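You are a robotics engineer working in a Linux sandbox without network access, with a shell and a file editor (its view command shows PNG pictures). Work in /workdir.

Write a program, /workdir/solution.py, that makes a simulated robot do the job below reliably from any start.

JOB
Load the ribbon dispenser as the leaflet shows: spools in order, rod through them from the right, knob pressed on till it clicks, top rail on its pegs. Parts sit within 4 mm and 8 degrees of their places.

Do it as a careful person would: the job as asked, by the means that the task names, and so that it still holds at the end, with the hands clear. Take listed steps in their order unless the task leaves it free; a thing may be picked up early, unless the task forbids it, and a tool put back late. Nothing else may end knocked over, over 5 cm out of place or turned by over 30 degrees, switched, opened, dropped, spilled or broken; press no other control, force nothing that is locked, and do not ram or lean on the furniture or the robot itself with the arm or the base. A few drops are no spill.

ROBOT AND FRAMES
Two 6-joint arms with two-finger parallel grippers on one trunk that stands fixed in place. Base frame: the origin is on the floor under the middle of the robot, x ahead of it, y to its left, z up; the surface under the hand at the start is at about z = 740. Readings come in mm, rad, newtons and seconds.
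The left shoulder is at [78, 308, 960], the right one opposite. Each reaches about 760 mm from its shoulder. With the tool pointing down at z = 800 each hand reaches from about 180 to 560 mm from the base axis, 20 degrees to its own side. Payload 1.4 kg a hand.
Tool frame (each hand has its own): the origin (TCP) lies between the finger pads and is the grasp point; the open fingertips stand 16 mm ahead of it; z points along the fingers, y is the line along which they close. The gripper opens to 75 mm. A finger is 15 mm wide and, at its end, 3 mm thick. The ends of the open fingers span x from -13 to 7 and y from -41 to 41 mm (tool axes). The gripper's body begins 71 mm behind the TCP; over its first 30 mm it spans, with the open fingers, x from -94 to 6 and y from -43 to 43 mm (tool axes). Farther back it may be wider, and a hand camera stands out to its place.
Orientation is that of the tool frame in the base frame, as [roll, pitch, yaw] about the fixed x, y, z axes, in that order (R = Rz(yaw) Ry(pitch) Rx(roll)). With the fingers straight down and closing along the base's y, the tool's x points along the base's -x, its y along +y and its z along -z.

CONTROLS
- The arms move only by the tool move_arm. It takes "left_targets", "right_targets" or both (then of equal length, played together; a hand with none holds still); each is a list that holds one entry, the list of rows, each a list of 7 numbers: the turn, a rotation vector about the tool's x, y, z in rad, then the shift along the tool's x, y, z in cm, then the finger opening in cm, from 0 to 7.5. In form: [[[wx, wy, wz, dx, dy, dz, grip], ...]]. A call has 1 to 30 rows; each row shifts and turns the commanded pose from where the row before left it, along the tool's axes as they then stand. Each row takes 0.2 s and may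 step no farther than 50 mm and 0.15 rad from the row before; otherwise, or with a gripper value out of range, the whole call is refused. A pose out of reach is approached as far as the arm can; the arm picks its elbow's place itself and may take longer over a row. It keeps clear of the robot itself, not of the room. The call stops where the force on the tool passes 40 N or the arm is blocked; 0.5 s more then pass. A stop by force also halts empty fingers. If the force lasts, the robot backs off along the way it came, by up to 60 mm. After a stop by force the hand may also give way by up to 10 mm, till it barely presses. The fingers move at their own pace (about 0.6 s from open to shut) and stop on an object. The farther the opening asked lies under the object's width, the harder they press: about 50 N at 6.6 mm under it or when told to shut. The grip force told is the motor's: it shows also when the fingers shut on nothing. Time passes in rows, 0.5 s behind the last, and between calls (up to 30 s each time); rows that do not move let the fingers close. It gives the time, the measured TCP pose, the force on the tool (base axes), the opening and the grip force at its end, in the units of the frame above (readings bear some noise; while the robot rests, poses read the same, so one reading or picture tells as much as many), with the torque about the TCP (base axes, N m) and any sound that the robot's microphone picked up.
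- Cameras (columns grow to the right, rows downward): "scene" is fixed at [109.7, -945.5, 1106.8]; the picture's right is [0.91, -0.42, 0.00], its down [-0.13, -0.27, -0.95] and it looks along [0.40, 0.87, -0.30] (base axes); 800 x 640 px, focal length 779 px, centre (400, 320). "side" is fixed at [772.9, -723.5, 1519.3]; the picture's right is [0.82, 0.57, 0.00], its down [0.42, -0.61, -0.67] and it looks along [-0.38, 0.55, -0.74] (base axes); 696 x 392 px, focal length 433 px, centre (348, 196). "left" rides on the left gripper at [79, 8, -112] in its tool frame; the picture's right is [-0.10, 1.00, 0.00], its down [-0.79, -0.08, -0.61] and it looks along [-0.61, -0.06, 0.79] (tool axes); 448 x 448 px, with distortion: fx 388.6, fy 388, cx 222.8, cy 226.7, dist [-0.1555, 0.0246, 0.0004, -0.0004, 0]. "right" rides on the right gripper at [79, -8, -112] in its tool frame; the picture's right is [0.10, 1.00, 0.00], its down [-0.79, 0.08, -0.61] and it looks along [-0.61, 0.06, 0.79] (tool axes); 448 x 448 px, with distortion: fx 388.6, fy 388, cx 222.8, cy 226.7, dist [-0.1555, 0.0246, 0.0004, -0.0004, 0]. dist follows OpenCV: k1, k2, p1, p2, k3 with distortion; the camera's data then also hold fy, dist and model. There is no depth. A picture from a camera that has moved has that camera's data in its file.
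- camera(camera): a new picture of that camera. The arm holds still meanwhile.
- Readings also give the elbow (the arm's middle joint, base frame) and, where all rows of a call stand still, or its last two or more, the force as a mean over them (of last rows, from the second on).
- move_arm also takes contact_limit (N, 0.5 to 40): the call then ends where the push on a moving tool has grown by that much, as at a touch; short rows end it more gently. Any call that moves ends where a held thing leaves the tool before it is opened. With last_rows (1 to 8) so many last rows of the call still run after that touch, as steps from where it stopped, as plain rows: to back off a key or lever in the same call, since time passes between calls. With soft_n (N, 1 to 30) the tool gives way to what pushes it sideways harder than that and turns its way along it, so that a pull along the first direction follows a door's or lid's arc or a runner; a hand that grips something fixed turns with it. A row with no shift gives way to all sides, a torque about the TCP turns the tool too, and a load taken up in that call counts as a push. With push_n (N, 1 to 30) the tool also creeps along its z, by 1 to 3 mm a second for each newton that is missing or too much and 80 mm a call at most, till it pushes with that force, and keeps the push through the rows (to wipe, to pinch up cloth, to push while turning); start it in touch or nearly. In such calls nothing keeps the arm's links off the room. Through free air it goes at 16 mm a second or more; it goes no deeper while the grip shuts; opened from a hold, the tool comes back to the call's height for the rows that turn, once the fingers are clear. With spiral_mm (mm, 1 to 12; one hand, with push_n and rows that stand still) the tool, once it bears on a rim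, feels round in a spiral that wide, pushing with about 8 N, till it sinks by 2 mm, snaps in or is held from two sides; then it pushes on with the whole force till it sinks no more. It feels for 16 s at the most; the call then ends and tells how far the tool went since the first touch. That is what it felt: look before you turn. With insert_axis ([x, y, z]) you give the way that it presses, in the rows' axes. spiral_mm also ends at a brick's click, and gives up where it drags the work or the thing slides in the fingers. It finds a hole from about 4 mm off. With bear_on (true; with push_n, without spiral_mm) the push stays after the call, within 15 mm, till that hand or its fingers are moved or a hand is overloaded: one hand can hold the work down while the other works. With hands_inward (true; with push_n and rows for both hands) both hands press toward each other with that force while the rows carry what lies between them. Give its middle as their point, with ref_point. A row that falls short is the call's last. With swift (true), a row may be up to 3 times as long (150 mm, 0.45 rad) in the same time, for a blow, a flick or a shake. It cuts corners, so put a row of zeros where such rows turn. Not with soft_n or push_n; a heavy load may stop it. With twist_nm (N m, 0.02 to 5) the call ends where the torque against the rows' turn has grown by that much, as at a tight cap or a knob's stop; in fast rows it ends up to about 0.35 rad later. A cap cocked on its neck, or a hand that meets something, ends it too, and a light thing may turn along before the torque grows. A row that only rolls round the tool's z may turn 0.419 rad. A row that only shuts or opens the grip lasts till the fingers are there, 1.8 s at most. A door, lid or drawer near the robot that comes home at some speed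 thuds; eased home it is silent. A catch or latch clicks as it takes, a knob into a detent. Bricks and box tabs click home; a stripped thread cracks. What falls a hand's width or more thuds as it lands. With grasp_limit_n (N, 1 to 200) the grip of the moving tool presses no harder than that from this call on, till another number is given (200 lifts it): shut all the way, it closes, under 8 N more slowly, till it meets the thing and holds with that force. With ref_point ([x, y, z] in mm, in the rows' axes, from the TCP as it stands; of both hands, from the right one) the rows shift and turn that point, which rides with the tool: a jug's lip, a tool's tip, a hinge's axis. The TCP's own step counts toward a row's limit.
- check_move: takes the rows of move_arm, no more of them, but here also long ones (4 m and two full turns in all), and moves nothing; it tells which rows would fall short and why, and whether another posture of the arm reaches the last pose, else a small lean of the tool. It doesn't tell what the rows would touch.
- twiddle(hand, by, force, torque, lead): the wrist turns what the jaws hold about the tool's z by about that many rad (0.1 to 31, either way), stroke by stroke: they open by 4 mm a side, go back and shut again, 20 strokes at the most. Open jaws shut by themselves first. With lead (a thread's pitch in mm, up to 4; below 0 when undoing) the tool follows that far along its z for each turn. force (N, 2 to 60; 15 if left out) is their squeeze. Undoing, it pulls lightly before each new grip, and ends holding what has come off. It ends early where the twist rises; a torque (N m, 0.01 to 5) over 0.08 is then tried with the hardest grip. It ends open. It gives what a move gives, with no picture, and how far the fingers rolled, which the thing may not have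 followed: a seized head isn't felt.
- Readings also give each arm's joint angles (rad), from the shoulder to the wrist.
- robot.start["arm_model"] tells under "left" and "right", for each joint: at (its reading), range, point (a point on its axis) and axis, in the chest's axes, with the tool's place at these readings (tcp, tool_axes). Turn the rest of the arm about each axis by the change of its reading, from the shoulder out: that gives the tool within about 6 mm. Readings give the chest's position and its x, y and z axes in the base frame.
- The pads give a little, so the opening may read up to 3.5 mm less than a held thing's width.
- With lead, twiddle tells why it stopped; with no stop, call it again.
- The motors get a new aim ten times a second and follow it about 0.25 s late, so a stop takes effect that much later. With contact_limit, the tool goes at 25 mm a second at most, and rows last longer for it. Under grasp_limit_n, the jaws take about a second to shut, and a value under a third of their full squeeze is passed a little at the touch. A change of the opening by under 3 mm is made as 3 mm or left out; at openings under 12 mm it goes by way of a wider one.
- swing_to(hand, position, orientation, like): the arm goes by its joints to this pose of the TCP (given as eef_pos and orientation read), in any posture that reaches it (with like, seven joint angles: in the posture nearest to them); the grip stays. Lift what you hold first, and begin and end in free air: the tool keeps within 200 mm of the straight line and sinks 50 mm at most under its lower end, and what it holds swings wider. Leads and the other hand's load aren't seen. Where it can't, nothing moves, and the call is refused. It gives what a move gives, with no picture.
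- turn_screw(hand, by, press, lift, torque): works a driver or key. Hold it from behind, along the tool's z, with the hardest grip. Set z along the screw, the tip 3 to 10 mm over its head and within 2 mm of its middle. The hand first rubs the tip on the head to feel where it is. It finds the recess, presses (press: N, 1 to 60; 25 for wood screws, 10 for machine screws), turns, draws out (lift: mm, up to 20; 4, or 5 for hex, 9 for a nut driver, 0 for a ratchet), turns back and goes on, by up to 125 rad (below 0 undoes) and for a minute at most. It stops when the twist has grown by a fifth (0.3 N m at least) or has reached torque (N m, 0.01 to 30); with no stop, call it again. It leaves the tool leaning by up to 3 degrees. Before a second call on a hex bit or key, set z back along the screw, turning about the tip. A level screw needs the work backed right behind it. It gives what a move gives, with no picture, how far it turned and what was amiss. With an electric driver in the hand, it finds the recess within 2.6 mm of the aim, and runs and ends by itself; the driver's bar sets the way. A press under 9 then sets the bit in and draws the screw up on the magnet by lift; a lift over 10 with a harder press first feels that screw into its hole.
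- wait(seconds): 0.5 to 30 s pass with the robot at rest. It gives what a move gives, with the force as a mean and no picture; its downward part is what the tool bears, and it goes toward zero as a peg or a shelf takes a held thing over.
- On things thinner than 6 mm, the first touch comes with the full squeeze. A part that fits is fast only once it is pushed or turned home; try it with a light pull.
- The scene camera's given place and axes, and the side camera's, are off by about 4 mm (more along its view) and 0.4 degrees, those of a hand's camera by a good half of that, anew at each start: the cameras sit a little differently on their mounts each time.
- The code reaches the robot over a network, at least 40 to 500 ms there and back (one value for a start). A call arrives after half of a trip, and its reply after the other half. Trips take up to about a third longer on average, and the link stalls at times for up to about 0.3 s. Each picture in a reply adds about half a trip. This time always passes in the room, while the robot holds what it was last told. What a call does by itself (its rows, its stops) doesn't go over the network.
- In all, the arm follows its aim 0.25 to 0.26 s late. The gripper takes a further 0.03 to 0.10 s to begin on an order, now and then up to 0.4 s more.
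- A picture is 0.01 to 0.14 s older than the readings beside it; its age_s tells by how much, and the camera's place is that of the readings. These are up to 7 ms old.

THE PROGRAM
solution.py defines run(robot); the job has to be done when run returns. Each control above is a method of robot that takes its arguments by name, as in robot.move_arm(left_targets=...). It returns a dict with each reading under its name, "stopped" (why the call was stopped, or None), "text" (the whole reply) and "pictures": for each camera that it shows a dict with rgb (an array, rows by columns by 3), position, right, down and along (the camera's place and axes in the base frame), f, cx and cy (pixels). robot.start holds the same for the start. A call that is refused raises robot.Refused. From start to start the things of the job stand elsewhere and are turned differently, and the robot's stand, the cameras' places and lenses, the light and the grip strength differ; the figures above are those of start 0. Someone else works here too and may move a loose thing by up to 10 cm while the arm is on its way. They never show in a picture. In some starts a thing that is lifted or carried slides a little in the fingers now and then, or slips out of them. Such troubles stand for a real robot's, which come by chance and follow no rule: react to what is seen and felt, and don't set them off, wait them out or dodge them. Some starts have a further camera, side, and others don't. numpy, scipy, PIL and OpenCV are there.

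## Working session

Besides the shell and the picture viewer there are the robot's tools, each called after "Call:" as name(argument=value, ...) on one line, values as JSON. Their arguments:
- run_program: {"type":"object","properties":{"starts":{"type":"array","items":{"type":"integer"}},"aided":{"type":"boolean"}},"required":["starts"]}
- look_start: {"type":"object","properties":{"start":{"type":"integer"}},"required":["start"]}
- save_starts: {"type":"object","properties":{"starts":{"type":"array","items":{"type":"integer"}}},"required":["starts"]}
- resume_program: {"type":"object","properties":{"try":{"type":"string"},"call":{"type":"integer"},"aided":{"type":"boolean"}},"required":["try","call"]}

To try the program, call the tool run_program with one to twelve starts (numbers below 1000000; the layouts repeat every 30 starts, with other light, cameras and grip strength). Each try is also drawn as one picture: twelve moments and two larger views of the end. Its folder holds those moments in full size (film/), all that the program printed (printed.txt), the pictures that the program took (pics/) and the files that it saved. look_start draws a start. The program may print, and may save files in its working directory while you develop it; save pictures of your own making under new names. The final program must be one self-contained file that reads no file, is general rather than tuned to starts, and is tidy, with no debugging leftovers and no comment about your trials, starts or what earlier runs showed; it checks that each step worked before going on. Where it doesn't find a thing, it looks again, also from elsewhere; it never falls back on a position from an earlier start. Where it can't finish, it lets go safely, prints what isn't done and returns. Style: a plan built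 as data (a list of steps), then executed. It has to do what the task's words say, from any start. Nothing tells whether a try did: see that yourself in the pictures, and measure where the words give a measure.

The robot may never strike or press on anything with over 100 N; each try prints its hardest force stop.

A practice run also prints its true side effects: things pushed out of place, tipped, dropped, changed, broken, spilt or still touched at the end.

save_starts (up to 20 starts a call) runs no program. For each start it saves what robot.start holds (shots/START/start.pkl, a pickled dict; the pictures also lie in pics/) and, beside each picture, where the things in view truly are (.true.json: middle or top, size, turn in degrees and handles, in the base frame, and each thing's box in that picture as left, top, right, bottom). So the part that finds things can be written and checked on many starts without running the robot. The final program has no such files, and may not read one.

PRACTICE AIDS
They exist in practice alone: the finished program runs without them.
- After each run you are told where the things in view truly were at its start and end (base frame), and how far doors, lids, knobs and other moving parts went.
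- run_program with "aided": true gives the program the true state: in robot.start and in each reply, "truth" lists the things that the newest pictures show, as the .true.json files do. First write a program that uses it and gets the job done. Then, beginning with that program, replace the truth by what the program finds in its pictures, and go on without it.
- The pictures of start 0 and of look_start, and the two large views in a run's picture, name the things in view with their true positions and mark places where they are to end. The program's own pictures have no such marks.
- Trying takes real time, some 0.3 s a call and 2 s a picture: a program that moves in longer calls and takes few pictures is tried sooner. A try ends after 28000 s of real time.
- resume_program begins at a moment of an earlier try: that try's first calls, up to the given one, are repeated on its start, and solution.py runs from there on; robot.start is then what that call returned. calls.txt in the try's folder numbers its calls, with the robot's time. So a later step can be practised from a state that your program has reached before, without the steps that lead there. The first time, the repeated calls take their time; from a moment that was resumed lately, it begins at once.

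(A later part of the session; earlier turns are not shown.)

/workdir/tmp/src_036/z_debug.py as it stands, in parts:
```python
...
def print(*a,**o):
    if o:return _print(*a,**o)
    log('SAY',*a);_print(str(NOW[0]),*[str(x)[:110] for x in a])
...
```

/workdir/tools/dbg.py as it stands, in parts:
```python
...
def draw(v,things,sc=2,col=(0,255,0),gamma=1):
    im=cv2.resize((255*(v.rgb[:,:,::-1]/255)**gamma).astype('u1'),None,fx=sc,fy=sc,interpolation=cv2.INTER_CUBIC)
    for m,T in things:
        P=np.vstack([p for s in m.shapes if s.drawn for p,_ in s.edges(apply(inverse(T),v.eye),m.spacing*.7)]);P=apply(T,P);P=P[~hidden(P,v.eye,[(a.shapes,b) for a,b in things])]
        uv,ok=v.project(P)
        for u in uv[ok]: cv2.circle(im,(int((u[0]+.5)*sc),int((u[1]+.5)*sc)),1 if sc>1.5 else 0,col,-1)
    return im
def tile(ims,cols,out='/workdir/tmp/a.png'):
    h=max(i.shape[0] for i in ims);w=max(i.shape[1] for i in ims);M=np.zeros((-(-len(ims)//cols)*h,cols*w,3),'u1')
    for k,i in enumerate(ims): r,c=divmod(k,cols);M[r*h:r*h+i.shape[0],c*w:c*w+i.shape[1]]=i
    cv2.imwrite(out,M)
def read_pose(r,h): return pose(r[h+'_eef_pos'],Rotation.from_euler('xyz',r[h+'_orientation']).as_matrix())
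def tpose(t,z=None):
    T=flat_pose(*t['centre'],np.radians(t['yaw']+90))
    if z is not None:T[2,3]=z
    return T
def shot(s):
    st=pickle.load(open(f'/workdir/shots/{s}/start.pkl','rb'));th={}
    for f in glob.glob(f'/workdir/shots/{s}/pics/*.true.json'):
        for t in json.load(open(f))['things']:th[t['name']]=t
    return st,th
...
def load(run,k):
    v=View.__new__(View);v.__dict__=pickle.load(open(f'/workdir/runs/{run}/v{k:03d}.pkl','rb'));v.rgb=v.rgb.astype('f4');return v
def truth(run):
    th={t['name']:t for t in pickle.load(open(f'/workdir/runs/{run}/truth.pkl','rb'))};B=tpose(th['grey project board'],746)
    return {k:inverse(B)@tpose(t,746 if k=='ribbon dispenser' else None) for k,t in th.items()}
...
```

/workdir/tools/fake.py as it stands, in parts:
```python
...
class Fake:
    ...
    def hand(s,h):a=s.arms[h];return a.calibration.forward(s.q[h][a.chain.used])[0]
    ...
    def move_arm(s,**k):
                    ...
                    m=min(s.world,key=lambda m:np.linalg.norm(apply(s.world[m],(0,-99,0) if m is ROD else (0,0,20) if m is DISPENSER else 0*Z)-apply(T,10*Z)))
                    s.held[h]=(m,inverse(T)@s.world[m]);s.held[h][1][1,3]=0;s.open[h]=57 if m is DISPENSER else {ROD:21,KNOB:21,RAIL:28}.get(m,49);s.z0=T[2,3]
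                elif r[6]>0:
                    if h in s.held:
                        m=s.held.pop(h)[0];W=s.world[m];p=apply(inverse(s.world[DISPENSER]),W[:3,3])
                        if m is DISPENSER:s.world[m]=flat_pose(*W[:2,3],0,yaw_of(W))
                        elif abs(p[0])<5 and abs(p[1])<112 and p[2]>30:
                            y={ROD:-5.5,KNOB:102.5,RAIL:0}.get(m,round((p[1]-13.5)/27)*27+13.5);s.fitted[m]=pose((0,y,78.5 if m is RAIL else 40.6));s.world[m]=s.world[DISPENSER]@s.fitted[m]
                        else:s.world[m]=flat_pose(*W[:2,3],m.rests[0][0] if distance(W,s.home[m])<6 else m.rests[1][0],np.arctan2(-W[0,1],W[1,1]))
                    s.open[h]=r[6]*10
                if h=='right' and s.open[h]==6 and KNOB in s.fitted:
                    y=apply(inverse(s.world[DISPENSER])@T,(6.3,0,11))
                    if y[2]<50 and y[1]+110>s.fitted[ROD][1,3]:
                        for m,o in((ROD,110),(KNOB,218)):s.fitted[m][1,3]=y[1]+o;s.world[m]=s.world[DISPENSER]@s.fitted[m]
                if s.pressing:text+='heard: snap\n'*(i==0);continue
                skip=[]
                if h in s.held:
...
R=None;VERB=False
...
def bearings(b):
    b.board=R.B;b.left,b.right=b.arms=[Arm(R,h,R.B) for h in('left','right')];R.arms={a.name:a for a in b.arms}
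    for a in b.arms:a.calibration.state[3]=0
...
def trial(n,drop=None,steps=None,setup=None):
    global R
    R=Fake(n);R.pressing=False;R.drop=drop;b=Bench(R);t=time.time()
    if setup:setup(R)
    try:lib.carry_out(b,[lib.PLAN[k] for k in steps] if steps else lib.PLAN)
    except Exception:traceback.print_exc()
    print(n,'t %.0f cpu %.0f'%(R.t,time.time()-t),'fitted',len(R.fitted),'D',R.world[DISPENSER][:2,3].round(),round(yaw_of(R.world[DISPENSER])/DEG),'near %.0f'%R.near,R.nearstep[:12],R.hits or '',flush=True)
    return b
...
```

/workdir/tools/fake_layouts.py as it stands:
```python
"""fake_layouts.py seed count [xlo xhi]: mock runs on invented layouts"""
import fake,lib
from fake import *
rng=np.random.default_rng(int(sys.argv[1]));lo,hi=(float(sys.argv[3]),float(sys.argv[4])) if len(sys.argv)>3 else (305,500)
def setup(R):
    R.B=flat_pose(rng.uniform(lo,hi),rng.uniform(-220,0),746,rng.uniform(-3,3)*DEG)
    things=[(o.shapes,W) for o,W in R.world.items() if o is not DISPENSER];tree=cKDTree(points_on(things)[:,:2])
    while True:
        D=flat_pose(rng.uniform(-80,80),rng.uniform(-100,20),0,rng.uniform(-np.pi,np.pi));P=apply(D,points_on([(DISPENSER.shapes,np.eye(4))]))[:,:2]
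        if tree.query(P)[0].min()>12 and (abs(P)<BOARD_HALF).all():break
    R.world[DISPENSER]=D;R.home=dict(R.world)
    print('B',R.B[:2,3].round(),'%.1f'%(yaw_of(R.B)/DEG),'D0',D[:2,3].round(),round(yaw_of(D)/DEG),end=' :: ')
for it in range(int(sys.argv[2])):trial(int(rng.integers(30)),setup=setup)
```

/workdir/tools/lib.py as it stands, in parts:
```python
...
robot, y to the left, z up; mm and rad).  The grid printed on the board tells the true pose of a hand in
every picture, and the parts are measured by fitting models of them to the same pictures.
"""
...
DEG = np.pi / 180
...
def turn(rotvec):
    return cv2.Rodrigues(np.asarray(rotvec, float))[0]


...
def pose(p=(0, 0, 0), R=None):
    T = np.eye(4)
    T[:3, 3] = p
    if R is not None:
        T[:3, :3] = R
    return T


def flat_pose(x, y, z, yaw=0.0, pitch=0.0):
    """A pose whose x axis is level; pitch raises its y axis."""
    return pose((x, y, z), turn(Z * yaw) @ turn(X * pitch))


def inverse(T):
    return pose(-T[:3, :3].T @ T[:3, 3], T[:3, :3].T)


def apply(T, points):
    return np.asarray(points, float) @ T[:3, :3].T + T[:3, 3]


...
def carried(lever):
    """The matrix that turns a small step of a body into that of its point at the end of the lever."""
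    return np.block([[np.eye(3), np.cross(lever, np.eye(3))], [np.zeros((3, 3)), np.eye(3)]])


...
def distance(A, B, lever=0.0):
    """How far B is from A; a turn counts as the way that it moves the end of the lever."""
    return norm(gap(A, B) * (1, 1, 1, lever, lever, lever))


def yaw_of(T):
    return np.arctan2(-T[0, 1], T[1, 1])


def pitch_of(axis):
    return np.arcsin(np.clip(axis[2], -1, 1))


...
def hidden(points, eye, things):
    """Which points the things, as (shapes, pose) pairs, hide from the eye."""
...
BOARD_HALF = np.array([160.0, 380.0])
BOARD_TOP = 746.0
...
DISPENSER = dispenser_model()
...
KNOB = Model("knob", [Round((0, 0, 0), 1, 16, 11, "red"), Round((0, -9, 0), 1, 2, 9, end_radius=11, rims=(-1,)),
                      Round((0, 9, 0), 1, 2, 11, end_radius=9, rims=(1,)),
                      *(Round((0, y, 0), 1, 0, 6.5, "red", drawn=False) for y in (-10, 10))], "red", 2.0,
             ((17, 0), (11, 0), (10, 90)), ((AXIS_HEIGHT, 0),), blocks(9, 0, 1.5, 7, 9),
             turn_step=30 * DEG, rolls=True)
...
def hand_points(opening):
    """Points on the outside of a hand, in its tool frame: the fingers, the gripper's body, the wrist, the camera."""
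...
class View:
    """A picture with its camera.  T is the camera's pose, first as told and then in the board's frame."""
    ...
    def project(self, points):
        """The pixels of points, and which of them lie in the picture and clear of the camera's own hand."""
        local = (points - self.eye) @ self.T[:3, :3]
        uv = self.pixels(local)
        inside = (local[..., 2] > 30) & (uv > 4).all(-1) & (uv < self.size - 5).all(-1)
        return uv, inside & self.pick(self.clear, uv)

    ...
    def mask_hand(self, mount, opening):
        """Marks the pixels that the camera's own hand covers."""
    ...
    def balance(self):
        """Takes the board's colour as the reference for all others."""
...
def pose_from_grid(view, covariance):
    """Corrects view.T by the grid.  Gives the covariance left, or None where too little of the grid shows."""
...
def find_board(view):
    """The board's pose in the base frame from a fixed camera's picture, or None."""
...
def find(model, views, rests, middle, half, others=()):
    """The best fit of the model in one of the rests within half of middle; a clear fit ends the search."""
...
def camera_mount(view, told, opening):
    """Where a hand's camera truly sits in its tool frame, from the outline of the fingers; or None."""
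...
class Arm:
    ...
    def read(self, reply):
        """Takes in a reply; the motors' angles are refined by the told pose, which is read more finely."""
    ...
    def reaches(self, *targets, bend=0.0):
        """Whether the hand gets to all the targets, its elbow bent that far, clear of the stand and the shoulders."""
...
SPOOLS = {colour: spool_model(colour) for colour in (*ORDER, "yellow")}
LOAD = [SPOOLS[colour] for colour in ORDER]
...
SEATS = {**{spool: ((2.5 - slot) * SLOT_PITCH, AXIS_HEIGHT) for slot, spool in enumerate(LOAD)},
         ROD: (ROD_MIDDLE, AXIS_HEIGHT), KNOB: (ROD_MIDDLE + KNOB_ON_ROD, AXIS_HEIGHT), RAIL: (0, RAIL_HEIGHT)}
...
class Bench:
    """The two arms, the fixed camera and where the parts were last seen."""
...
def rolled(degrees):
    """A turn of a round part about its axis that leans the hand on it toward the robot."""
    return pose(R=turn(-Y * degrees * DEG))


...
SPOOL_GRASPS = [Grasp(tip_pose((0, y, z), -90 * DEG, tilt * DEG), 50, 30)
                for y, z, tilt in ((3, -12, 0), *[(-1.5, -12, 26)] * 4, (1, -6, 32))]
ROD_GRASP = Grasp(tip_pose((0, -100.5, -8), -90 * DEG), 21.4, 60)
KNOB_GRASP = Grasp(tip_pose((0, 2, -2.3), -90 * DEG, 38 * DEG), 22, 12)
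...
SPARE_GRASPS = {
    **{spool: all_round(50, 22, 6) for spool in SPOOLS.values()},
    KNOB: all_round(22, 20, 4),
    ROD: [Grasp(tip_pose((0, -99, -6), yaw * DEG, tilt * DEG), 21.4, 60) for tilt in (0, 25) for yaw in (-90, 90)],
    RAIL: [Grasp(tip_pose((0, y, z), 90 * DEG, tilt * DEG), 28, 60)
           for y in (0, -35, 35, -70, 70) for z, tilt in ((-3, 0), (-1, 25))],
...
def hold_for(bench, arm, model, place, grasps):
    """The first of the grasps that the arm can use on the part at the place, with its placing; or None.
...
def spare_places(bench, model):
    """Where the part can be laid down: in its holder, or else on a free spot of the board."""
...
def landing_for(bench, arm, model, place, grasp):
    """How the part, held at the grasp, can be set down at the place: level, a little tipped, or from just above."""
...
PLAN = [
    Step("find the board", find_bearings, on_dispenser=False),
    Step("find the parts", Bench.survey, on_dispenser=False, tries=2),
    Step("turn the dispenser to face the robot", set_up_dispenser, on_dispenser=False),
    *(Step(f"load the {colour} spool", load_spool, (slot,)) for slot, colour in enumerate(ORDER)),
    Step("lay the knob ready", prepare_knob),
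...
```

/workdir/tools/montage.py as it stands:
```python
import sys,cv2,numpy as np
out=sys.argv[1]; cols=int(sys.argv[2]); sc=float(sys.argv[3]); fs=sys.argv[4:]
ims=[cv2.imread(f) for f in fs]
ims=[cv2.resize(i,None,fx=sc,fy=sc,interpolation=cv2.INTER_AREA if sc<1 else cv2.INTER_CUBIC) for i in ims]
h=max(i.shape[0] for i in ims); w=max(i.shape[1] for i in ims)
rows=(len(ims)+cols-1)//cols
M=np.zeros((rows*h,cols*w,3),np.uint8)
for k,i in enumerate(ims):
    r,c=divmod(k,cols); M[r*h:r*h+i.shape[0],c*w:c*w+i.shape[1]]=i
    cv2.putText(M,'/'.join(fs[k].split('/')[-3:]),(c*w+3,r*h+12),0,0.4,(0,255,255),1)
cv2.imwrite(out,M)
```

```bash
cd /workdir/tools && cat > /tmp/l2.py <<'E'
import fake,lib
from fake import *
def setup(R):
    R.B=flat_pose(490,-188,746,2.7*DEG);R.world[DISPENSER]=flat_pose(-100,60,0,0);R.home=dict(R.world)
_pd=lib.put_down
def pd(b,arm,hand):
    m=arm.held;print('put',arm.name,m.name,(hand@arm.in_hand)[:3,3].round(1),round(yaw_of(hand@arm.in_hand)/DEG),end=' ');_pd(b,arm,hand);print('->',b.places[m][:3,3].round(1),round(yaw_of(b.places[m])/DEG),round(pitch_of(b.places[m][:3,1])/DEG,1),'world',fake.R.world[m][:3,3].round(1), lib.hold_for(b,b.right,m,b.places[m],[ROD_GRASP]) is not None)
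lib.put_down=pd
_lc=lib.look_closely
def lc(b,arm,m,g):
    r=_lc(b,arm,m,g);print('  look',arm.name,m.name,b.places[m][:3,3].round(1),round(yaw_of(b.places[m])/DEG),round(pitch_of(b.places[m][:3,1])/DEG,1),r is not None);return r
lib.look_closely=lc
lib.PLAN[11].tries=1
trial(14,setup=setup,steps=[0,1,11])
E
PYTHONPATH=.:$PYTHONPATH python3 /tmp/l2.py
```

```text
  look right rod [ 109.8 -240.    20. ] 0 0.0 False
  look right rod [ 109.8 -240.    20. ] 0 0.0 True
put right rod [  45.  -180.    10.4] -45 -> [  45.  -180.    11.4] -45 0.0 world [  45.  -180.     7.5] True
  look right rod [  45.  -180.     7.5] -45 0.0 False
  look right rod [  45.  -180.     7.5] -45 0.0 True
put right rod [  45.  -180.    10.3] -45 -> [  45.  -180.    11.3] -45 0.0 world [  45.  -180.     7.5] True
  look right rod [  45.  -180.     7.5] -45 0.0 False
  look right rod [  45.  -180.     7.5] -45 0.0 True
put right rod [  45.  -180.    10.4] -45 -> [  45.  -179.9   11.4] -45 0.0 world [  45.  -179.9    7.5] True
  look right rod [  45.  -179.9    7.5] -45 0.0 False
  look right rod [  45.  -179.9    7.5] -45 0.0 True
put right rod [  45.  -180.    10.3] -45 -> [  45.  -180.    11.3] -45 0.0 world [  45.  -180.     7.5] True
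push the rod through: the rod doesn't come to lie right
Not done: push the rod through
14 t 129 cpu 7 fitted 0 D [-100.   60.] 0 near 85 find the par 
```

```bash
cd /workdir/tools && python3 - <<'E'
s=open('fake.py').read()
a="else:s.world[m]=flat_pose(*W[:2,3],m.rests[0][0] if distance(W,s.home[m])<6 else m.rests[1][0],np.arctan2(-W[0,1],W[1,1]))"
b="else:hh,pp=m.rests[0 if distance(W,s.home[m])<6 else 1];s.world[m]=flat_pose(*W[:2,3],hh,np.arctan2(-W[0,1],W[1,1]),pp*DEG)"
assert a in s;open('fake.py','w').write(s.replace(a,b))
E
sed -i 's/,steps=\[0,1,11\]//' /tmp/l2.py; PYTHONPATH=.:$PYTHONPATH python3 /tmp/l2.py; cd /workdir
```

```text
  look left red spool [ 94.9 279.4  28. ] 0 0.0 True
  look left black spool [  4.9 222.9  28. ] 0 0.0 True
  look left pink spool [ 94.9 167.4  28. ] 0 0.0 True
  look left green spool [ 94.9 335.4  28. ] 0 0.0 True
  look left white spool [  4.9 279.   28. ] 0 0.0 True
  look left blue spool [ 94.9 223.4  28. ] 0 0.0 True
  look right rod [ 109.8 -240.    20. ] 0 0.0 False
  look right rod [ 109.8 -240.    20. ] 0 0.0 True
put right rod [  45.  -180.    10.3] -45 -> [  45.  -180.    11.3] -45 0.0 world [  45.  -180.     7.5] True
  look right rod [  45.  -180.     7.5] -45 -2.0 True
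  look left knob [-94.5 199.7  17. ] 0 0.0 True
  look right rail [-100.2 -240.3   11. ] 0 0.0 True
14 t 536 cpu 13 fitted 9 D [-100.   60.] 0 near 49 push the rod 
```

```bash
cd /workdir/tools && cat > /tmp/l3.py <<'E'
from dbg import *
ims=[]
for n in (0,3,9,12,14,17,23,29):
    st,th=shot(n);B=tpose(th['grey project board'],746)
    v=View(st['pictures']['scene']);v.T=inverse(B)@v.T
    im=np.ascontiguousarray(v.rgb[:,:,::-1].astype('u1'))
    def line(a,b,c):
        P=np.linspace(a,b,60);uv,ok=v.project(P)
        for u in uv[ok]:cv2.circle(im,(int(u[0]),int(u[1])),1,c,-1)
    line((-200,670,-6),(400,670,-6),(0,0,255));line((-205,-500,-6),(-205,670,-6),(0,255,0));line((205,-500,-6),(205,670,-6),(255,0,0))
    for y in range(-200,700,100):line((205,y,-6),(215,y,-6),(255,0,0))
    cv2.putText(im,str(n),(4,30),0,1,(0,255,255),2);ims.append(cv2.resize(im,None,fx=.62,fy=.62,interpolation=cv2.INTER_AREA))
tile(ims,4)
E
PYTHONPATH=.:$PYTHONPATH python3 /tmp/l3.py
```

```text
(no output)
```

View /workdir/tmp/a.png

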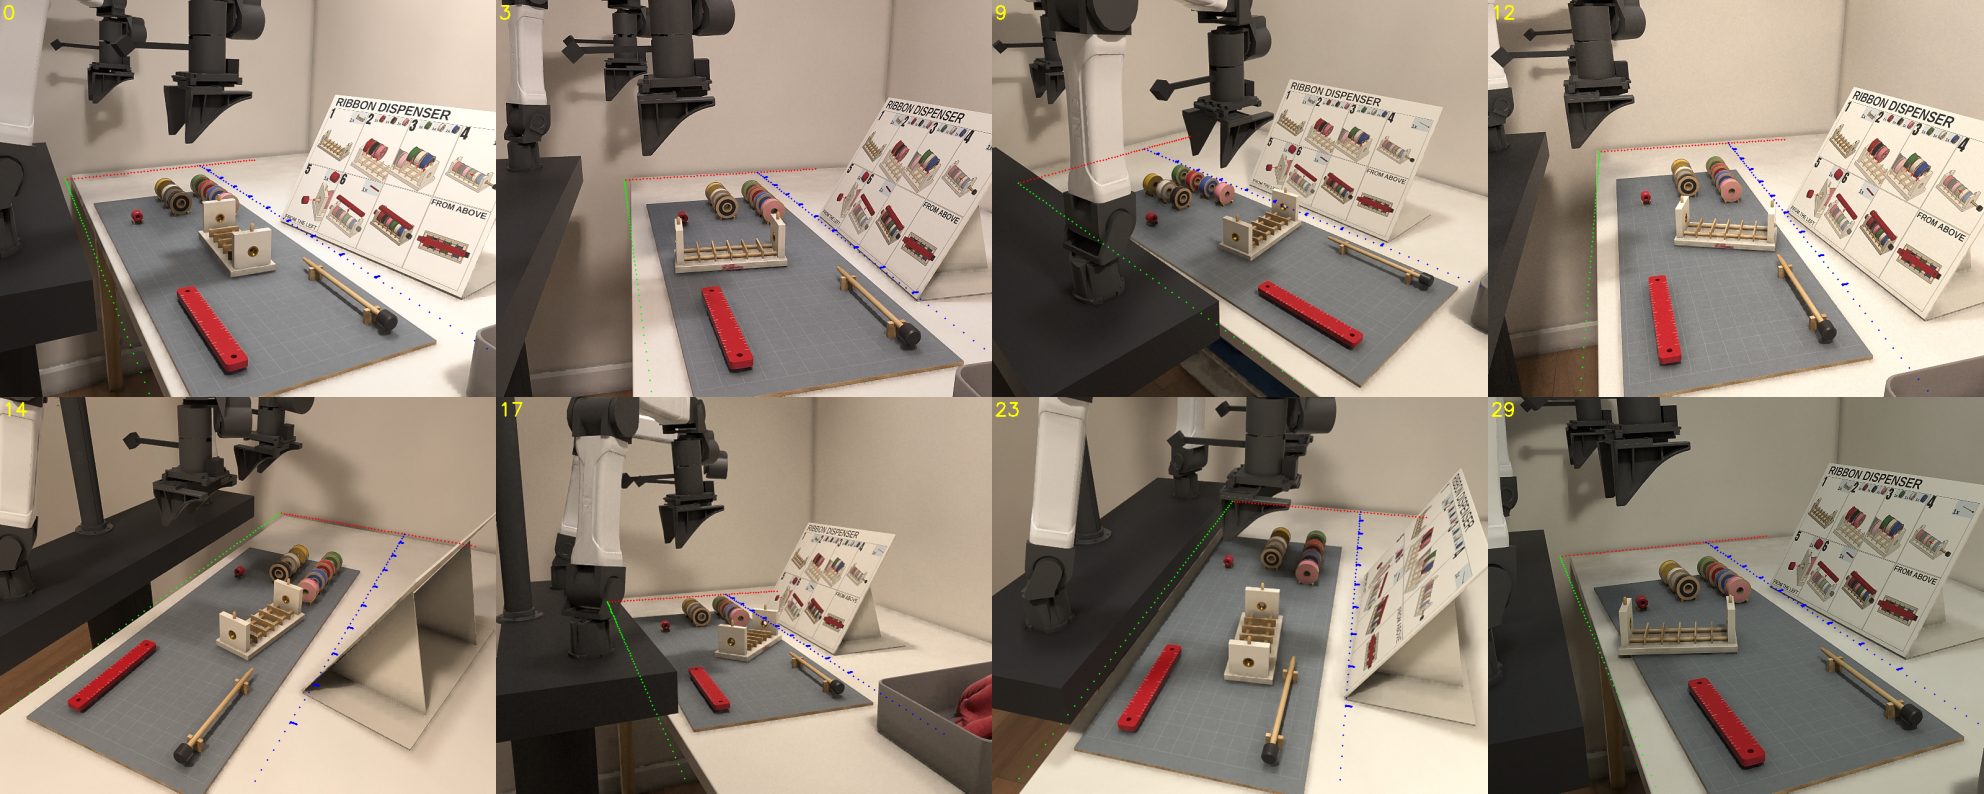

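```bash
cd /workdir/tools && cat > /tmp/l4.py <<'E'
import fake,lib
from fake import *
def ground(p):return -6.0*(np.abs(p[...,:2])>BOARD_HALF).any(-1)
def is_free(hand,opening,obstacles):
    points=apply(hand,hand_points(opening));spot=hand[:2,3]
    beyond=(points[:,:2]*(1,-1)>np.maximum(BOARD_HALF+45,spot*(1,-1)+45)).any(1)
    return (hand[2,2]<-.6 and (points[:,2]>np.where(beyond,75,ground(points)+.2)).all() and points[:,1].max()<max(640,spot[1]+22) and not hidden(points,hand[:3,3]+5000*Z,obstacles).any())
lib.is_free=is_free
def placings(model,T):
    rolls=range(0,360,20) if abs(T[2,1])>.9 else (0,8,15,18,-8,22,-15,30,-30,45,-45)
    for roll in rolls if model.rolls else (0,):
        for flip in (0,np.pi) if model.two_way else (0,):yield rolled(roll)@pose(R=turn(Z*flip))
lib.placings=placings
rng=np.random.default_rng(int(sys.argv[1]))
for it in range(int(sys.argv[2])):
    n=int(rng.integers(30));m=[KNOB,SPOOLS['pink']][it%2];F=Fake(n);b=Bench(F);fake.R=F;fake.bearings(b);b.places=dict(F.world);b.homes=dict(F.world)
    b.places[DISPENSER]=flat_pose(-40,20,0)
    zone=it//2%3;h,p=m.rests[1 if rng.random()<.75 else 2];r=11 if m is KNOB else 25
    x,y,yaw={0:(rng.uniform(-170,200),670-r-rng.uniform(3,40),np.pi/2+rng.normal()*.5),1:(rng.uniform(-170,200),rng.uniform(420,600),rng.uniform(0,3.14)),2:(rng.uniform(200,330),rng.uniform(260,450),rng.normal()*.5)}[zone]
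    T=flat_pose(x,y,h-6,yaw,p*DEG);b.places[m]=T;t=time.time()
    picks=[(k,g) for k,g in enumerate(SPARE_GRASPS[m]) if hold_for(b,b.left,m,T,[g])]
    gs=[KNOB_GRASP] if m is KNOB else [SPOOL_GRASPS[2]]
    direct=hold_for(b,b.left,m,T,gs) is not None
    ok=None
    for place in (q for q in spare_places(b,m) if picks and hold_for(b,b.left,m,q,gs)):
        ok=next((k for k,g in picks if landing_for(b,b.left,m,place,g) is not None),None)
        if ok is not None:break
    print(zone,m.name,n,apply(F.B,T[:3,3]).round(),T[:2,3].round(),round(yaw/DEG),p,'direct',direct,'picks',[k for k,_ in picks],'ok',ok,'%.1fs'%(time.time()-t))
E
(OMP_NUM_THREADS=1 PYTHONPATH=.:$PYTHONPATH timeout 500 python3 /tmp/l4.py 1 36 > /tmp/f1.txt 2>&1 & OMP_NUM_THREADS=1 PYTHONPATH=.:$PYTHONPATH timeout 500 python3 /tmp/l4.py 2 36 > /tmp/f2.txt 2>&1; wait); cat /tmp/f1.txt /tmp/f2.txt | sort
```

```text
0 knob 0 [291. 469. 751.] [-112.  642.] 97 0 direct False picks [] ok None 0.1s
0 knob 11 [565. 628. 750.] [132. 643.] 53 90 direct False picks [] ok None 0.2s
0 knob 14 [248. 563. 750.] [-117.  621.] 116 90 direct False picks [8] ok 8 0.2s
0 knob 16 [521. 458. 751.] [101. 654.] 77 0 direct False picks [] ok None 0.1s
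0 knob 2 [239. 543. 750.] [-133.  639.] 20 90 direct False picks [] ok None 0.2s
0 knob 22 [382. 488. 750.] [-20. 620.] 73 90 direct False picks [8] ok 8 0.2s
0 knob 24 [559. 612. 751.] [ 46. 654.] 67 0 direct False picks [] ok None 0.1s
0 knob 25 [534. 526. 751.] [131. 653.] 142 0 direct False picks [] ok None 0.1s
0 knob 4 [310. 593. 751.] [-65. 644.] 76 0 direct False picks [] ok None 0.1s
0 knob 6 [429. 591. 750.] [ 63. 643.] 95 90 direct False picks [8] ok 8 0.2s
0 knob 7 [395. 506. 750.] [-66. 648.] 97 90 direct False picks [8] ok 8 0.2s
0 knob 8 [338. 599. 751.] [-142.  628.] 85 0 direct False picks [] ok None 0.1s
0 pink spool 0 [590. 461. 765.] [187. 634.] 141 0 direct False picks [] ok None 0.2s
0 pink spool 12 [461. 572. 751.] [-35. 618.] 53 90 direct False picks [8, 9] ok 8 0.7s
0 pink spool 12 [633. 588. 765.] [136. 640.] 40 0 direct False picks [] ok None 0.2s
0 pink spool 15 [347. 604. 765.] [-48. 613.] 76 0 direct False picks [10, 11] ok 10 0.3s
0 pink spool 16 [250. 417. 765.] [-169.  608.] 63 0 direct False picks [] ok None 0.5s
0 pink spool 18 [372. 498. 765.] [-27. 613.] 59 0 direct False picks [] ok None 0.3s
0 pink spool 21 [311. 608. 765.] [-161.  617.] 80 0 direct False picks [] ok None 0.3s
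0 pink spool 21 [372. 615. 765.] [-100.  624.] 117 0 direct False picks [] ok None 0.2s
0 pink spool 24 [585. 591. 751.] [ 74. 634.] 124 90 direct False picks [] ok None 0.4s
0 pink spool 28 [222. 578. 765.] [-153.  639.] 79 0 direct False picks [] ok None 0.3s
0 pink spool 3 [548. 616. 751.] [ 85. 623.] 58 90 direct False picks [] ok None 0.4s
0 pink spool 7 [450. 473. 765.] [-10. 617.] 103 0 direct False picks [10, 11] ok 10 0.5s
1 knob 0 [564. 301. 751.] [161. 474.] 170 0 direct False picks [0, 1, 2, 5, 11] ok 0 0.6s
1 knob 1 [414. 325. 751.] [ 30. 470.] 29 0 direct True picks [0, 1, 2, 4, 5, 8, 10] ok 0 1.1s
1 knob 1 [578. 353. 751.] [193. 500.] 57 0 direct True picks [2, 8, 10] ok 2 1.1s
1 knob 10 [466. 415. 751.] [ 62. 455.] 44 0 direct True picks [0, 1, 2, 5, 8, 10] ok 0 1.2s
1 knob 11 [513. 428. 751.] [ 80. 443.] 109 0 direct True picks [0, 2, 8, 10, 11] ok 0 0.9s
1 knob 14 [241. 382. 751.] [-127.  440.] 84 0 direct False picks [4, 10] ok 4 1.9s
1 knob 16 [472. 231. 750.] [ 56. 426.] 34 90 direct False picks [7, 8] ok 8 1.2s
1 knob 17 [410. 521. 750.] [  4. 545.] 19 90 direct False picks [7, 8] ok 7 0.3s
1 knob 26 [284. 487. 751.] [-61. 572.] 22 0 direct False picks [3, 4, 9] ok 3 1.8s
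1 knob 26 [293. 459. 751.] [-53. 544.] 32 0 direct False picks [0, 1, 3, 4, 10] ok 0 0.9s
1 knob 27 [278. 320. 751.] [-107.  448.] 78 0 direct False picks [0, 4, 10, 11] ok 0 1.6s
1 knob 4 [239. 452. 751.] [-138.  505.] 106 0 direct False picks [4, 10, 11] ok 4 1.5s
1 pink spool 1 [331. 407. 765.] [-55. 550.] 19 0 direct True picks [2, 3, 4, 5, 6, 7, 8, 9, 10, 11] ok 2 1.0s
1 pink spool 15 [414. 516. 765.] [ 21. 527.] 155 0 direct True picks [0, 1, 2, 3, 8, 9, 10, 11] ok 0 2.1s
1 pink spool 2 [465. 369. 751.] [ 95. 470.] 24 90 direct False picks [6, 7, 8, 9] ok 6 0.9s
1 pink spool 21 [388. 423. 751.] [-84. 432.] 30 90 direct False picks [6, 7, 8, 9] ok 6 0.9s
1 pink spool 22 [568. 378. 765.] [168. 513.] 55 0 direct True picks [2, 3, 8, 9, 10, 11] ok 2 2.2s
1 pink spool 23 [364. 497. 765.] [ 61. 545.] 94 0 direct True picks [0, 1, 2, 3, 4, 5, 8, 9, 10, 11] ok 0 1.4s
1 pink spool 24 [604. 494. 765.] [ 98. 538.] 78 0 direct True picks [2, 3, 8, 9, 10, 11] ok 2 4.4s
1 pink spool 26 [424. 464. 765.] [ 78. 545.] 29 0 direct True picks [0, 1, 2, 3, 4, 5, 6, 7, 10, 11] ok 0 1.7s
1 pink spool 26 [442. 422. 765.] [ 95. 502.] 51 0 direct True picks [0, 1, 2, 3, 4, 5, 6, 7, 8, 9, 10, 11] ok 0 1.1s
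1 pink spool 28 [562. 492. 765.] [185. 548.] 133 0 direct True picks [2, 3, 8, 9] ok 2 1.7s
1 pink spool 8 [327. 485. 765.] [-155.  515.] 83 0 direct False picks [0, 1, 2, 3, 4, 5, 10, 11] ok 0 2.7s
1 pink spool 8 [476. 447. 765.] [ -7. 474.] 110 0 direct True picks [0, 1, 2, 3, 8, 9, 10, 11] ok 0 3.7s
2 knob 12 [760. 298. 750.] [272. 355.] -9 90 direct False picks [] ok None 1.0s
2 knob 14 [656. 239. 751.] [286. 291.] 29 0 direct True picks [8, 10] ok 8 1.1s
2 knob 15 [637. 368. 751.] [246. 383.] -22 0 direct False picks [3, 4, 9, 10] ok 3 1.9s
2 knob 17 [716. 360. 751.] [319. 400.] 3 0 direct False picks [10] ok 10 1.3s
2 knob 18 [590. 160. 751.] [203. 282.] 22 0 direct True picks [0, 2, 8, 10] ok 0 0.9s
2 knob 2 [658. 243. 751.] [291. 347.] 4 0 direct False picks [10] ok 10 1.2s
2 knob 24 [813. 253. 751.] [320. 309.] -14 0 direct False picks [] ok None 1.2s
2 knob 28 [582. 298. 750.] [202. 354.] 24 90 direct False picks [7, 8] ok 7 0.3s
2 knob 4 [699. 307. 750.] [320. 352.] 17 90 direct False picks [7] ok 7 0.7s
2 knob 6 [662. 366. 751.] [289. 410.] -23 0 direct False picks [4, 9, 10] ok 4 1.2s
2 knob 8 [783. 371. 751.] [299. 393.] 1 0 direct False picks [] ok None 1.4s
2 knob 8 [801. 403. 751.] [317. 425.] 26 0 direct False picks [] ok None 1.5s
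2 pink spool 1 [641. 264. 765.] [258. 413.] 23 0 direct True picks [0, 1, 2, 3, 4, 5, 8, 9, 10, 11] ok 0 1.1s
2 pink spool 1 [689. 197. 751.] [307. 347.] -10 90 direct False picks [6, 7] ok 6 1.6s
2 pink spool 10 [653. 308. 765.] [247. 345.] 73 0 direct True picks [2, 3, 8, 9] ok 2 4.3s
2 pink spool 12 [785. 375. 765.] [295. 433.] -8 0 direct False picks [] ok None 4.3s
2 pink spool 16 [699. 176. 765.] [285. 375.] 18 0 direct False picks [4, 5, 8, 9, 10, 11] ok 4 4.6s
2 pink spool 17 [626. 226. 751.] [236. 261.] 8 90 direct False picks [6, 7] ok 6 0.6s
2 pink spool 18 [642. 159. 765.] [256. 283.] -48 0 direct True picks [2, 3, 8, 9, 10, 11] ok 2 2.6s
2 pink spool 19 [661. 203. 765.] [281. 308.] 9 0 direct False picks [0, 1, 2, 3, 4, 5, 8, 9] ok 0 2.0s
2 pink spool 24 [715. 244. 751.] [222. 294.] -5 90 direct False picks [] ok None 0.7s
2 pink spool 26 [598. 373. 751.] [249. 448.] -47 90 direct False picks [6, 7, 8, 9] ok 6 0.7s
2 pink spool 3 [794. 409. 765.] [324. 408.] -3 0 direct False picks [] ok None 4.4s
2 pink spool 6 [707. 268. 765.] [330. 310.] 25 0 direct False picks [4, 5, 8, 9, 10, 11] ok 4 3.3s
```

```bash
cd /workdir/tools && python3 - <<'E'
s=open('/tmp/l4.py').read()
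s=s[:s.index('rng=np')]+'''
for n,m,x,y,yaw in ((0,KNOB,-112,642,97),(16,KNOB,101,654,77),(4,KNOB,-65,644,76),(29,KNOB,-40,652,90),(18,SPOOLS['pink'],-27,613,59),(21,SPOOLS['pink'],-100,624,117)):
    F=Fake(n);b=Bench(F);fake.R=F;fake.bearings(b);T=flat_pose(x,y,m.rests[1][0]-6,yaw*DEG)
    print(n,m.name,apply(F.B,T[:3,3]).round())
    for k in (0,1,2,3,4,5,10,11):
        g=SPARE_GRASPS[m][k];out=''
        for roll in range(-55,56,5):
            h=T@rolled(roll)@g.T;f=is_free(h,g.opening,[]);r=b.left.reaches(h);out+='#' if f and r else 'f' if f else 'r' if r else '.'
        print('  ',k,out)
'''
open('/tmp/l5.py','w').write(s)
E
PYTHONPATH=.:$PYTHONPATH python3 /tmp/l5.py; python3 -c "
from dbg import *
st,_=shot(0);print(np.round(np.degrees(st['arm_model']['left']['range'])))"
```

```text
0 knob [291. 469. 751.]
   0 ......rrrrrrrrrrrrrrrrr
   1 .......................
   2 .......................
   3 .......................
   4 .....rrrrrrrrrrrrrrrrrr
   5 .......................
   10 rrrrrrrrrrrrrrrrrrrrr#r
   11 ...........rrrrrrrr#rrr
16 knob [520. 458. 751.]
   0 ...........rrrrrrrrrrrr
   1 .......................
   2 ....rrrrrrrrrrrrrrrrrrr
   3 .......................
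   4 .......................
   5 .......................
   10 ..........rrrrrrrrrrrrr
   11 ...............rrrr#rrr
4 knob [310. 593. 751.]
   0 ......rrrrrrrrrrrrrrrrr
   1 .....rrrrrrrrr......rrr
   2 .......................
   3 .......................
   4 .........rrrrrrrrrrrrrr
   5 ...rrrrrrrrrrrrrrrrrrr.
   10 .......rrrrrrrrrrrrrrrr
   11 ...................f...
29 knob [363. 587. 751.]
   0 .......rrrrrrrrrrrrrrrr
   1 .......................
   2 ...rrrrrrrrrrrrrrrrrrrr
   3 .......................
   4 .............rrrrrrrrrr
   5 .......................
   10 .......rrrrrrrrrrrrrr#r
   11 ...................f...
18 pink spool [371. 499. 765.]
   0 ......rrrrrrrrrrrrrrrrr
   1 .....rrrrrrrrrrrrrrrrrr
   2 ....rrrrrrrrrrrrrrrrrrr
   3 .......................
   4 ........rrrrrrrrrrrrrrr
   5 ...rrrrrrrrrrrrrrrrrrr.
   10 ......rrrrrrrrrrrrrrr#r
   11 ...................ff..
21 pink spool [372. 615. 765.]
   0 ......rrrrrrrrrrrrrrrrr
   1 .......................
   2 rrrrrrrrrrrrrrrrrrrrrrr
   3 .......................
   4 .......................
   5 .......................
   10 .....rrrrrrrrrrrrrrrrrr
   11 .......rrrrrrrrrrrrrrrr
[[-148.  173.]
 [ -88.  118.]
 [   0.    0.]
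 [   2.  175.]
 [ -88.   88.]
 [   2.  178.]
 [-118.  118.]]
```

```bash
cd /workdir && ls runs/039_start4044/pics | grep png | tr '\n' ' ' | sed 's/.png//g' | tail -c 1200; echo; sed -n 215,232p runs/039_start4044/calls.txt | cut -c1-200; cd tools; python3 - <<'E'
from dbg import *
import os
run='038_start3012'
for k in range(0,90,3):
    v=load(run,k)
    print(k,v.tag,np.exp(v.grey).round(),'mean',v.rgb.mean().round(),end=' | ')
E
```

```text
000_left 000_right 000_scene 000_side 001_scene 005_left 007_right 011_left 013_right 017_left 019_right 023_left 025_right 026_scene 031_right 035_right 044_right 057_right 061_right 066_right 077_right 082_left 087_left 092_left 106_left 109_left 114_left 119_left 131_left 134_left 139_left 143_left 155_left 159_left 164_left 169_left 180_left 184_left 188_left 201_left 203_right 207_left 209_right 212_left 214_right 217_left 219_right 220_scene 224_left 226_right 229_left 231_right 234_left 236_right 239_left 241_right 242_scene 253_left 255_right 258_left 260_right 264_left 266_right 269_left 271_right 272_scene 277_left 287_left 289_right 293_left 295_right 298_left 300_right 303_left 305_right 306_scene 310_left 321_left 323_right 326_left 328_right 331_left 333_right 337_left 339_right 340_scene 344_left 
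215 651.7 s wait
216 652.0 s camera
217 653.7 s wait
218 654.0 s camera
219 659.8 s move_arm
220 661.1 s wait
221 661.4 s camera
222 663.0 s wait
223 663.4 s camera
224 669.0 s move_arm
225 670.3 s wait
226 670.6 s camera
227 672.3 s wait
228 672.6 s camera
229 675.8 s move_arm
230 677.1 s wait
231 677.5 s camera
232 679.1 s wait
0 left [133. 130. 125.] mean 90.0 | 3 right [124. 116. 110.] mean 106.0 | 6 left [139. 136. 130.] mean 90.0 | 9 right [124. 116. 110.] mean 96.0 | 12 right [142. 134. 126.] mean 93.0 | 15 left [126. 123. 118.] mean 83.0 | 18 right [130. 122. 115.] mean 109.0 | 21 left [141. 137. 132.] mean 88.0 | 24 left [147. 144. 138.] mean 101.0 | 27 left [135. 133. 127.] mean 81.0 | 30 left [130. 127. 122.] mean 75.0 | 33 left [153. 149. 144.] mean 80.0 | 36 left [144. 141. 135.] mean 94.0 | 39 left [139. 136. 130.] mean 83.0 | 42 left [151. 148. 141.] mean 86.0 | 45 left [170. 166. 160.] mean 94.0 | 48 right [125. 118. 111.] mean 76.0 | 51 left [146. 143. 137.] mean 95.0 | 54 scene [137. 137. 133.] mean 131.0 | 57 left [146. 143. 138.] mean 90.0 | 60 left [147. 145. 139.] mean 90.0 | 63 left [161. 158. 151.] mean 91.0 | 66 right [132. 124. 116.] mean 88.0 | 69 right [127. 119. 111.] mean 74.0 | 72 right [137. 128. 121.] mean 82.0 | 75 scene [143. 144. 140.] mean 148.0 | 78 left [151. 148. 143.] mean 95.0 | Traceback (most recent call last):
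  File "<stdin>", line 5, in <module>
  File "/workdir/tools/dbg.py", line 27, in load
    v=View.__new__(View);v.__dict__=pickle.load(open(f'/workdir/runs/{run}/v{k:03d}.pkl','rb'));v.rgb=v.rgb.astype('f4');return v
                                                ~~~~^^^^^^^^^^^^^^^^^^^^^^^^^^^^^^^^^^^^^^^^^^
FileNotFoundError: [Errno 2] No such file or directory: '/workdir/runs/038_start3012/v081.pkl'
```

```bash
cd /workdir && python3 tools/montage.py tmp/a.png 3 0.9 runs/039_start4044/pics/{277,310,344}_left.png
```

```text
(no output)
```

View /workdir/tmp/a.png

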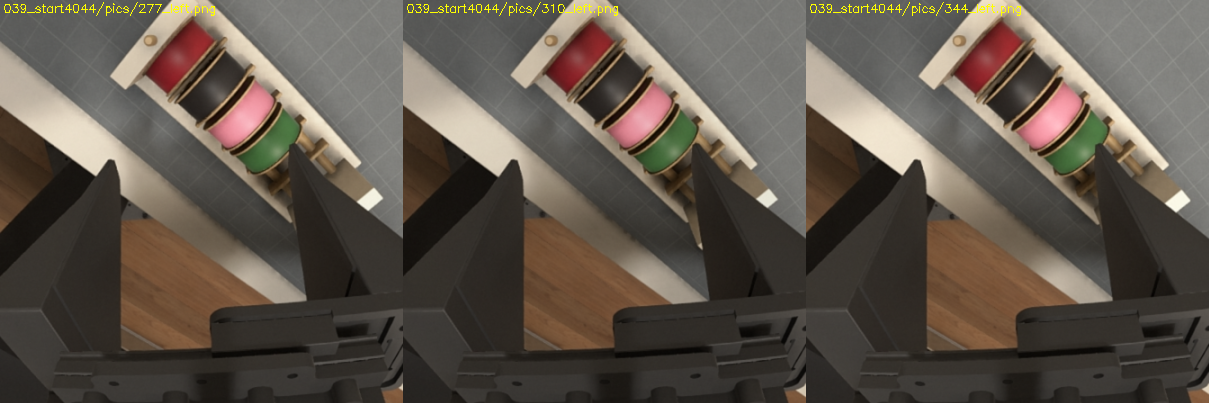

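```bash
cd /workdir/tools && cat > replay.py <<'E'
"""helpers to rebuild Views from the pics/ of a clean run"""
from dbg import *
from PIL import Image
def pic(run,name):
    d=json.load(open(f'/workdir/runs/{run}/pics/{name}.json'));d['rgb']=np.array(Image.open(f'/workdir/runs/{run}/pics/{name}.png').convert('RGB'));return d
def board_of(run):
    v=View(pic(run,'001_scene'));told,board=v.T,find_board(v);v.T=inverse(board)@told
    doubt=carried(v.eye)@np.diag(np.square([8,8,4,.01,.01,.02]))@carried(v.eye).T
    pose_from_grid(v,doubt+np.diag(np.square([4,4,4,.005,.005,.005])));b=told@inverse(v.T)
    return flat_pose(*b[:2,3],BOARD_TOP,yaw_of(b)),v.T
def mount_of(run,h):
    st,_=shot(0);v=View(pic(run,'000_'+h));m=inverse(read_pose(st,h))@View(st['pictures'][h]).T;r=camera_mount(v,m,75);return m if r is None else r
def hand_view(run,name,B,mount):
    v=View(pic(run,name));v.T=inverse(B)@v.T;v.mask_hand(mount,75)
    v.ok=pose_from_grid(v,np.diag(np.square([12,12,12,.06,.06,.06]))) is not None;v.balance();return v
E
cat > /tmp/l6.py <<'E'
from replay import *
run='039_start4044';B,S=board_of(run);M={h:mount_of(run,h) for h in('left','right')}
names='253_left 255_right 258_left 260_right 264_left 266_right 269_left 271_right'.split()
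V=[hand_view(run,n,B,M[n[4:]]) for n in names];print([v.ok for v in V])
D=find(DISPENSER,V,DISPENSER.rests,np.zeros(2),BOARD_HALF);print(D.T[:3,3],D.support)
others=[(DISPENSER.shapes,D.T)]+[(s.shapes,D.T@pose((0,*SEATS[s]))) for s in LOAD[:4]]
for c in('blue','yellow'):
    f=find(SPOOLS[c],V,SPOOLS[c].rests,np.zeros(2),BOARD_HALF+30,others);others.append((SPOOLS[c].shapes,f.T));print(c,f.T[:3,3],f.support,f.merit,f.points)
m=SPOOLS['white']
for r in m.rests:
    f=find(m,V,[r],np.zeros(2),BOARD_HALF+30,others);print(r,f.T[:3,3],yaw_of(f.T)/DEG,pitch_of(f.T[:3,1])/DEG,f.support,f.merit,f.points,f.sure)
    if f.sure:tile([draw(v,[(m,f.T)],1) for v in V],4)
E
PYTHONPATH=.:$PYTHONPATH python3 /tmp/l6.py
```

```text
[True, True, True, True, True, True, True, True]
[-70.82 -16.59  -0.01] 0.7653562653562653
blue [ 95.07 223.06  27.68] 0.9398373983739837 0.6881123818907613 615
yellow [  5.05 335.18  27.77] 0.8582474226804123 0.7923246868729882 388
(27.6, 0) [-174.56 -286.26   27.59] 122.45202443003372 0.013255868961502024 0.6058823529411764 0.26788385750292365 170 True
(25, 0) [-176.13 -283.8    24.84] 122.47330117048334 0.047380250429507095 0.6167664670658682 0.26395381350706293 167 True
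(11, 90) [ 125.68 -307.65   11.58] -72.23790883278814 87.3142808131069 0.3034825870646766 0.07858330463667713 201 False
(16.5, 77) [ 131.69 -161.55   12.88] 22.425904554820523 72.5376226254135 0.29428571428571426 0.09078870987262584 350 False
```

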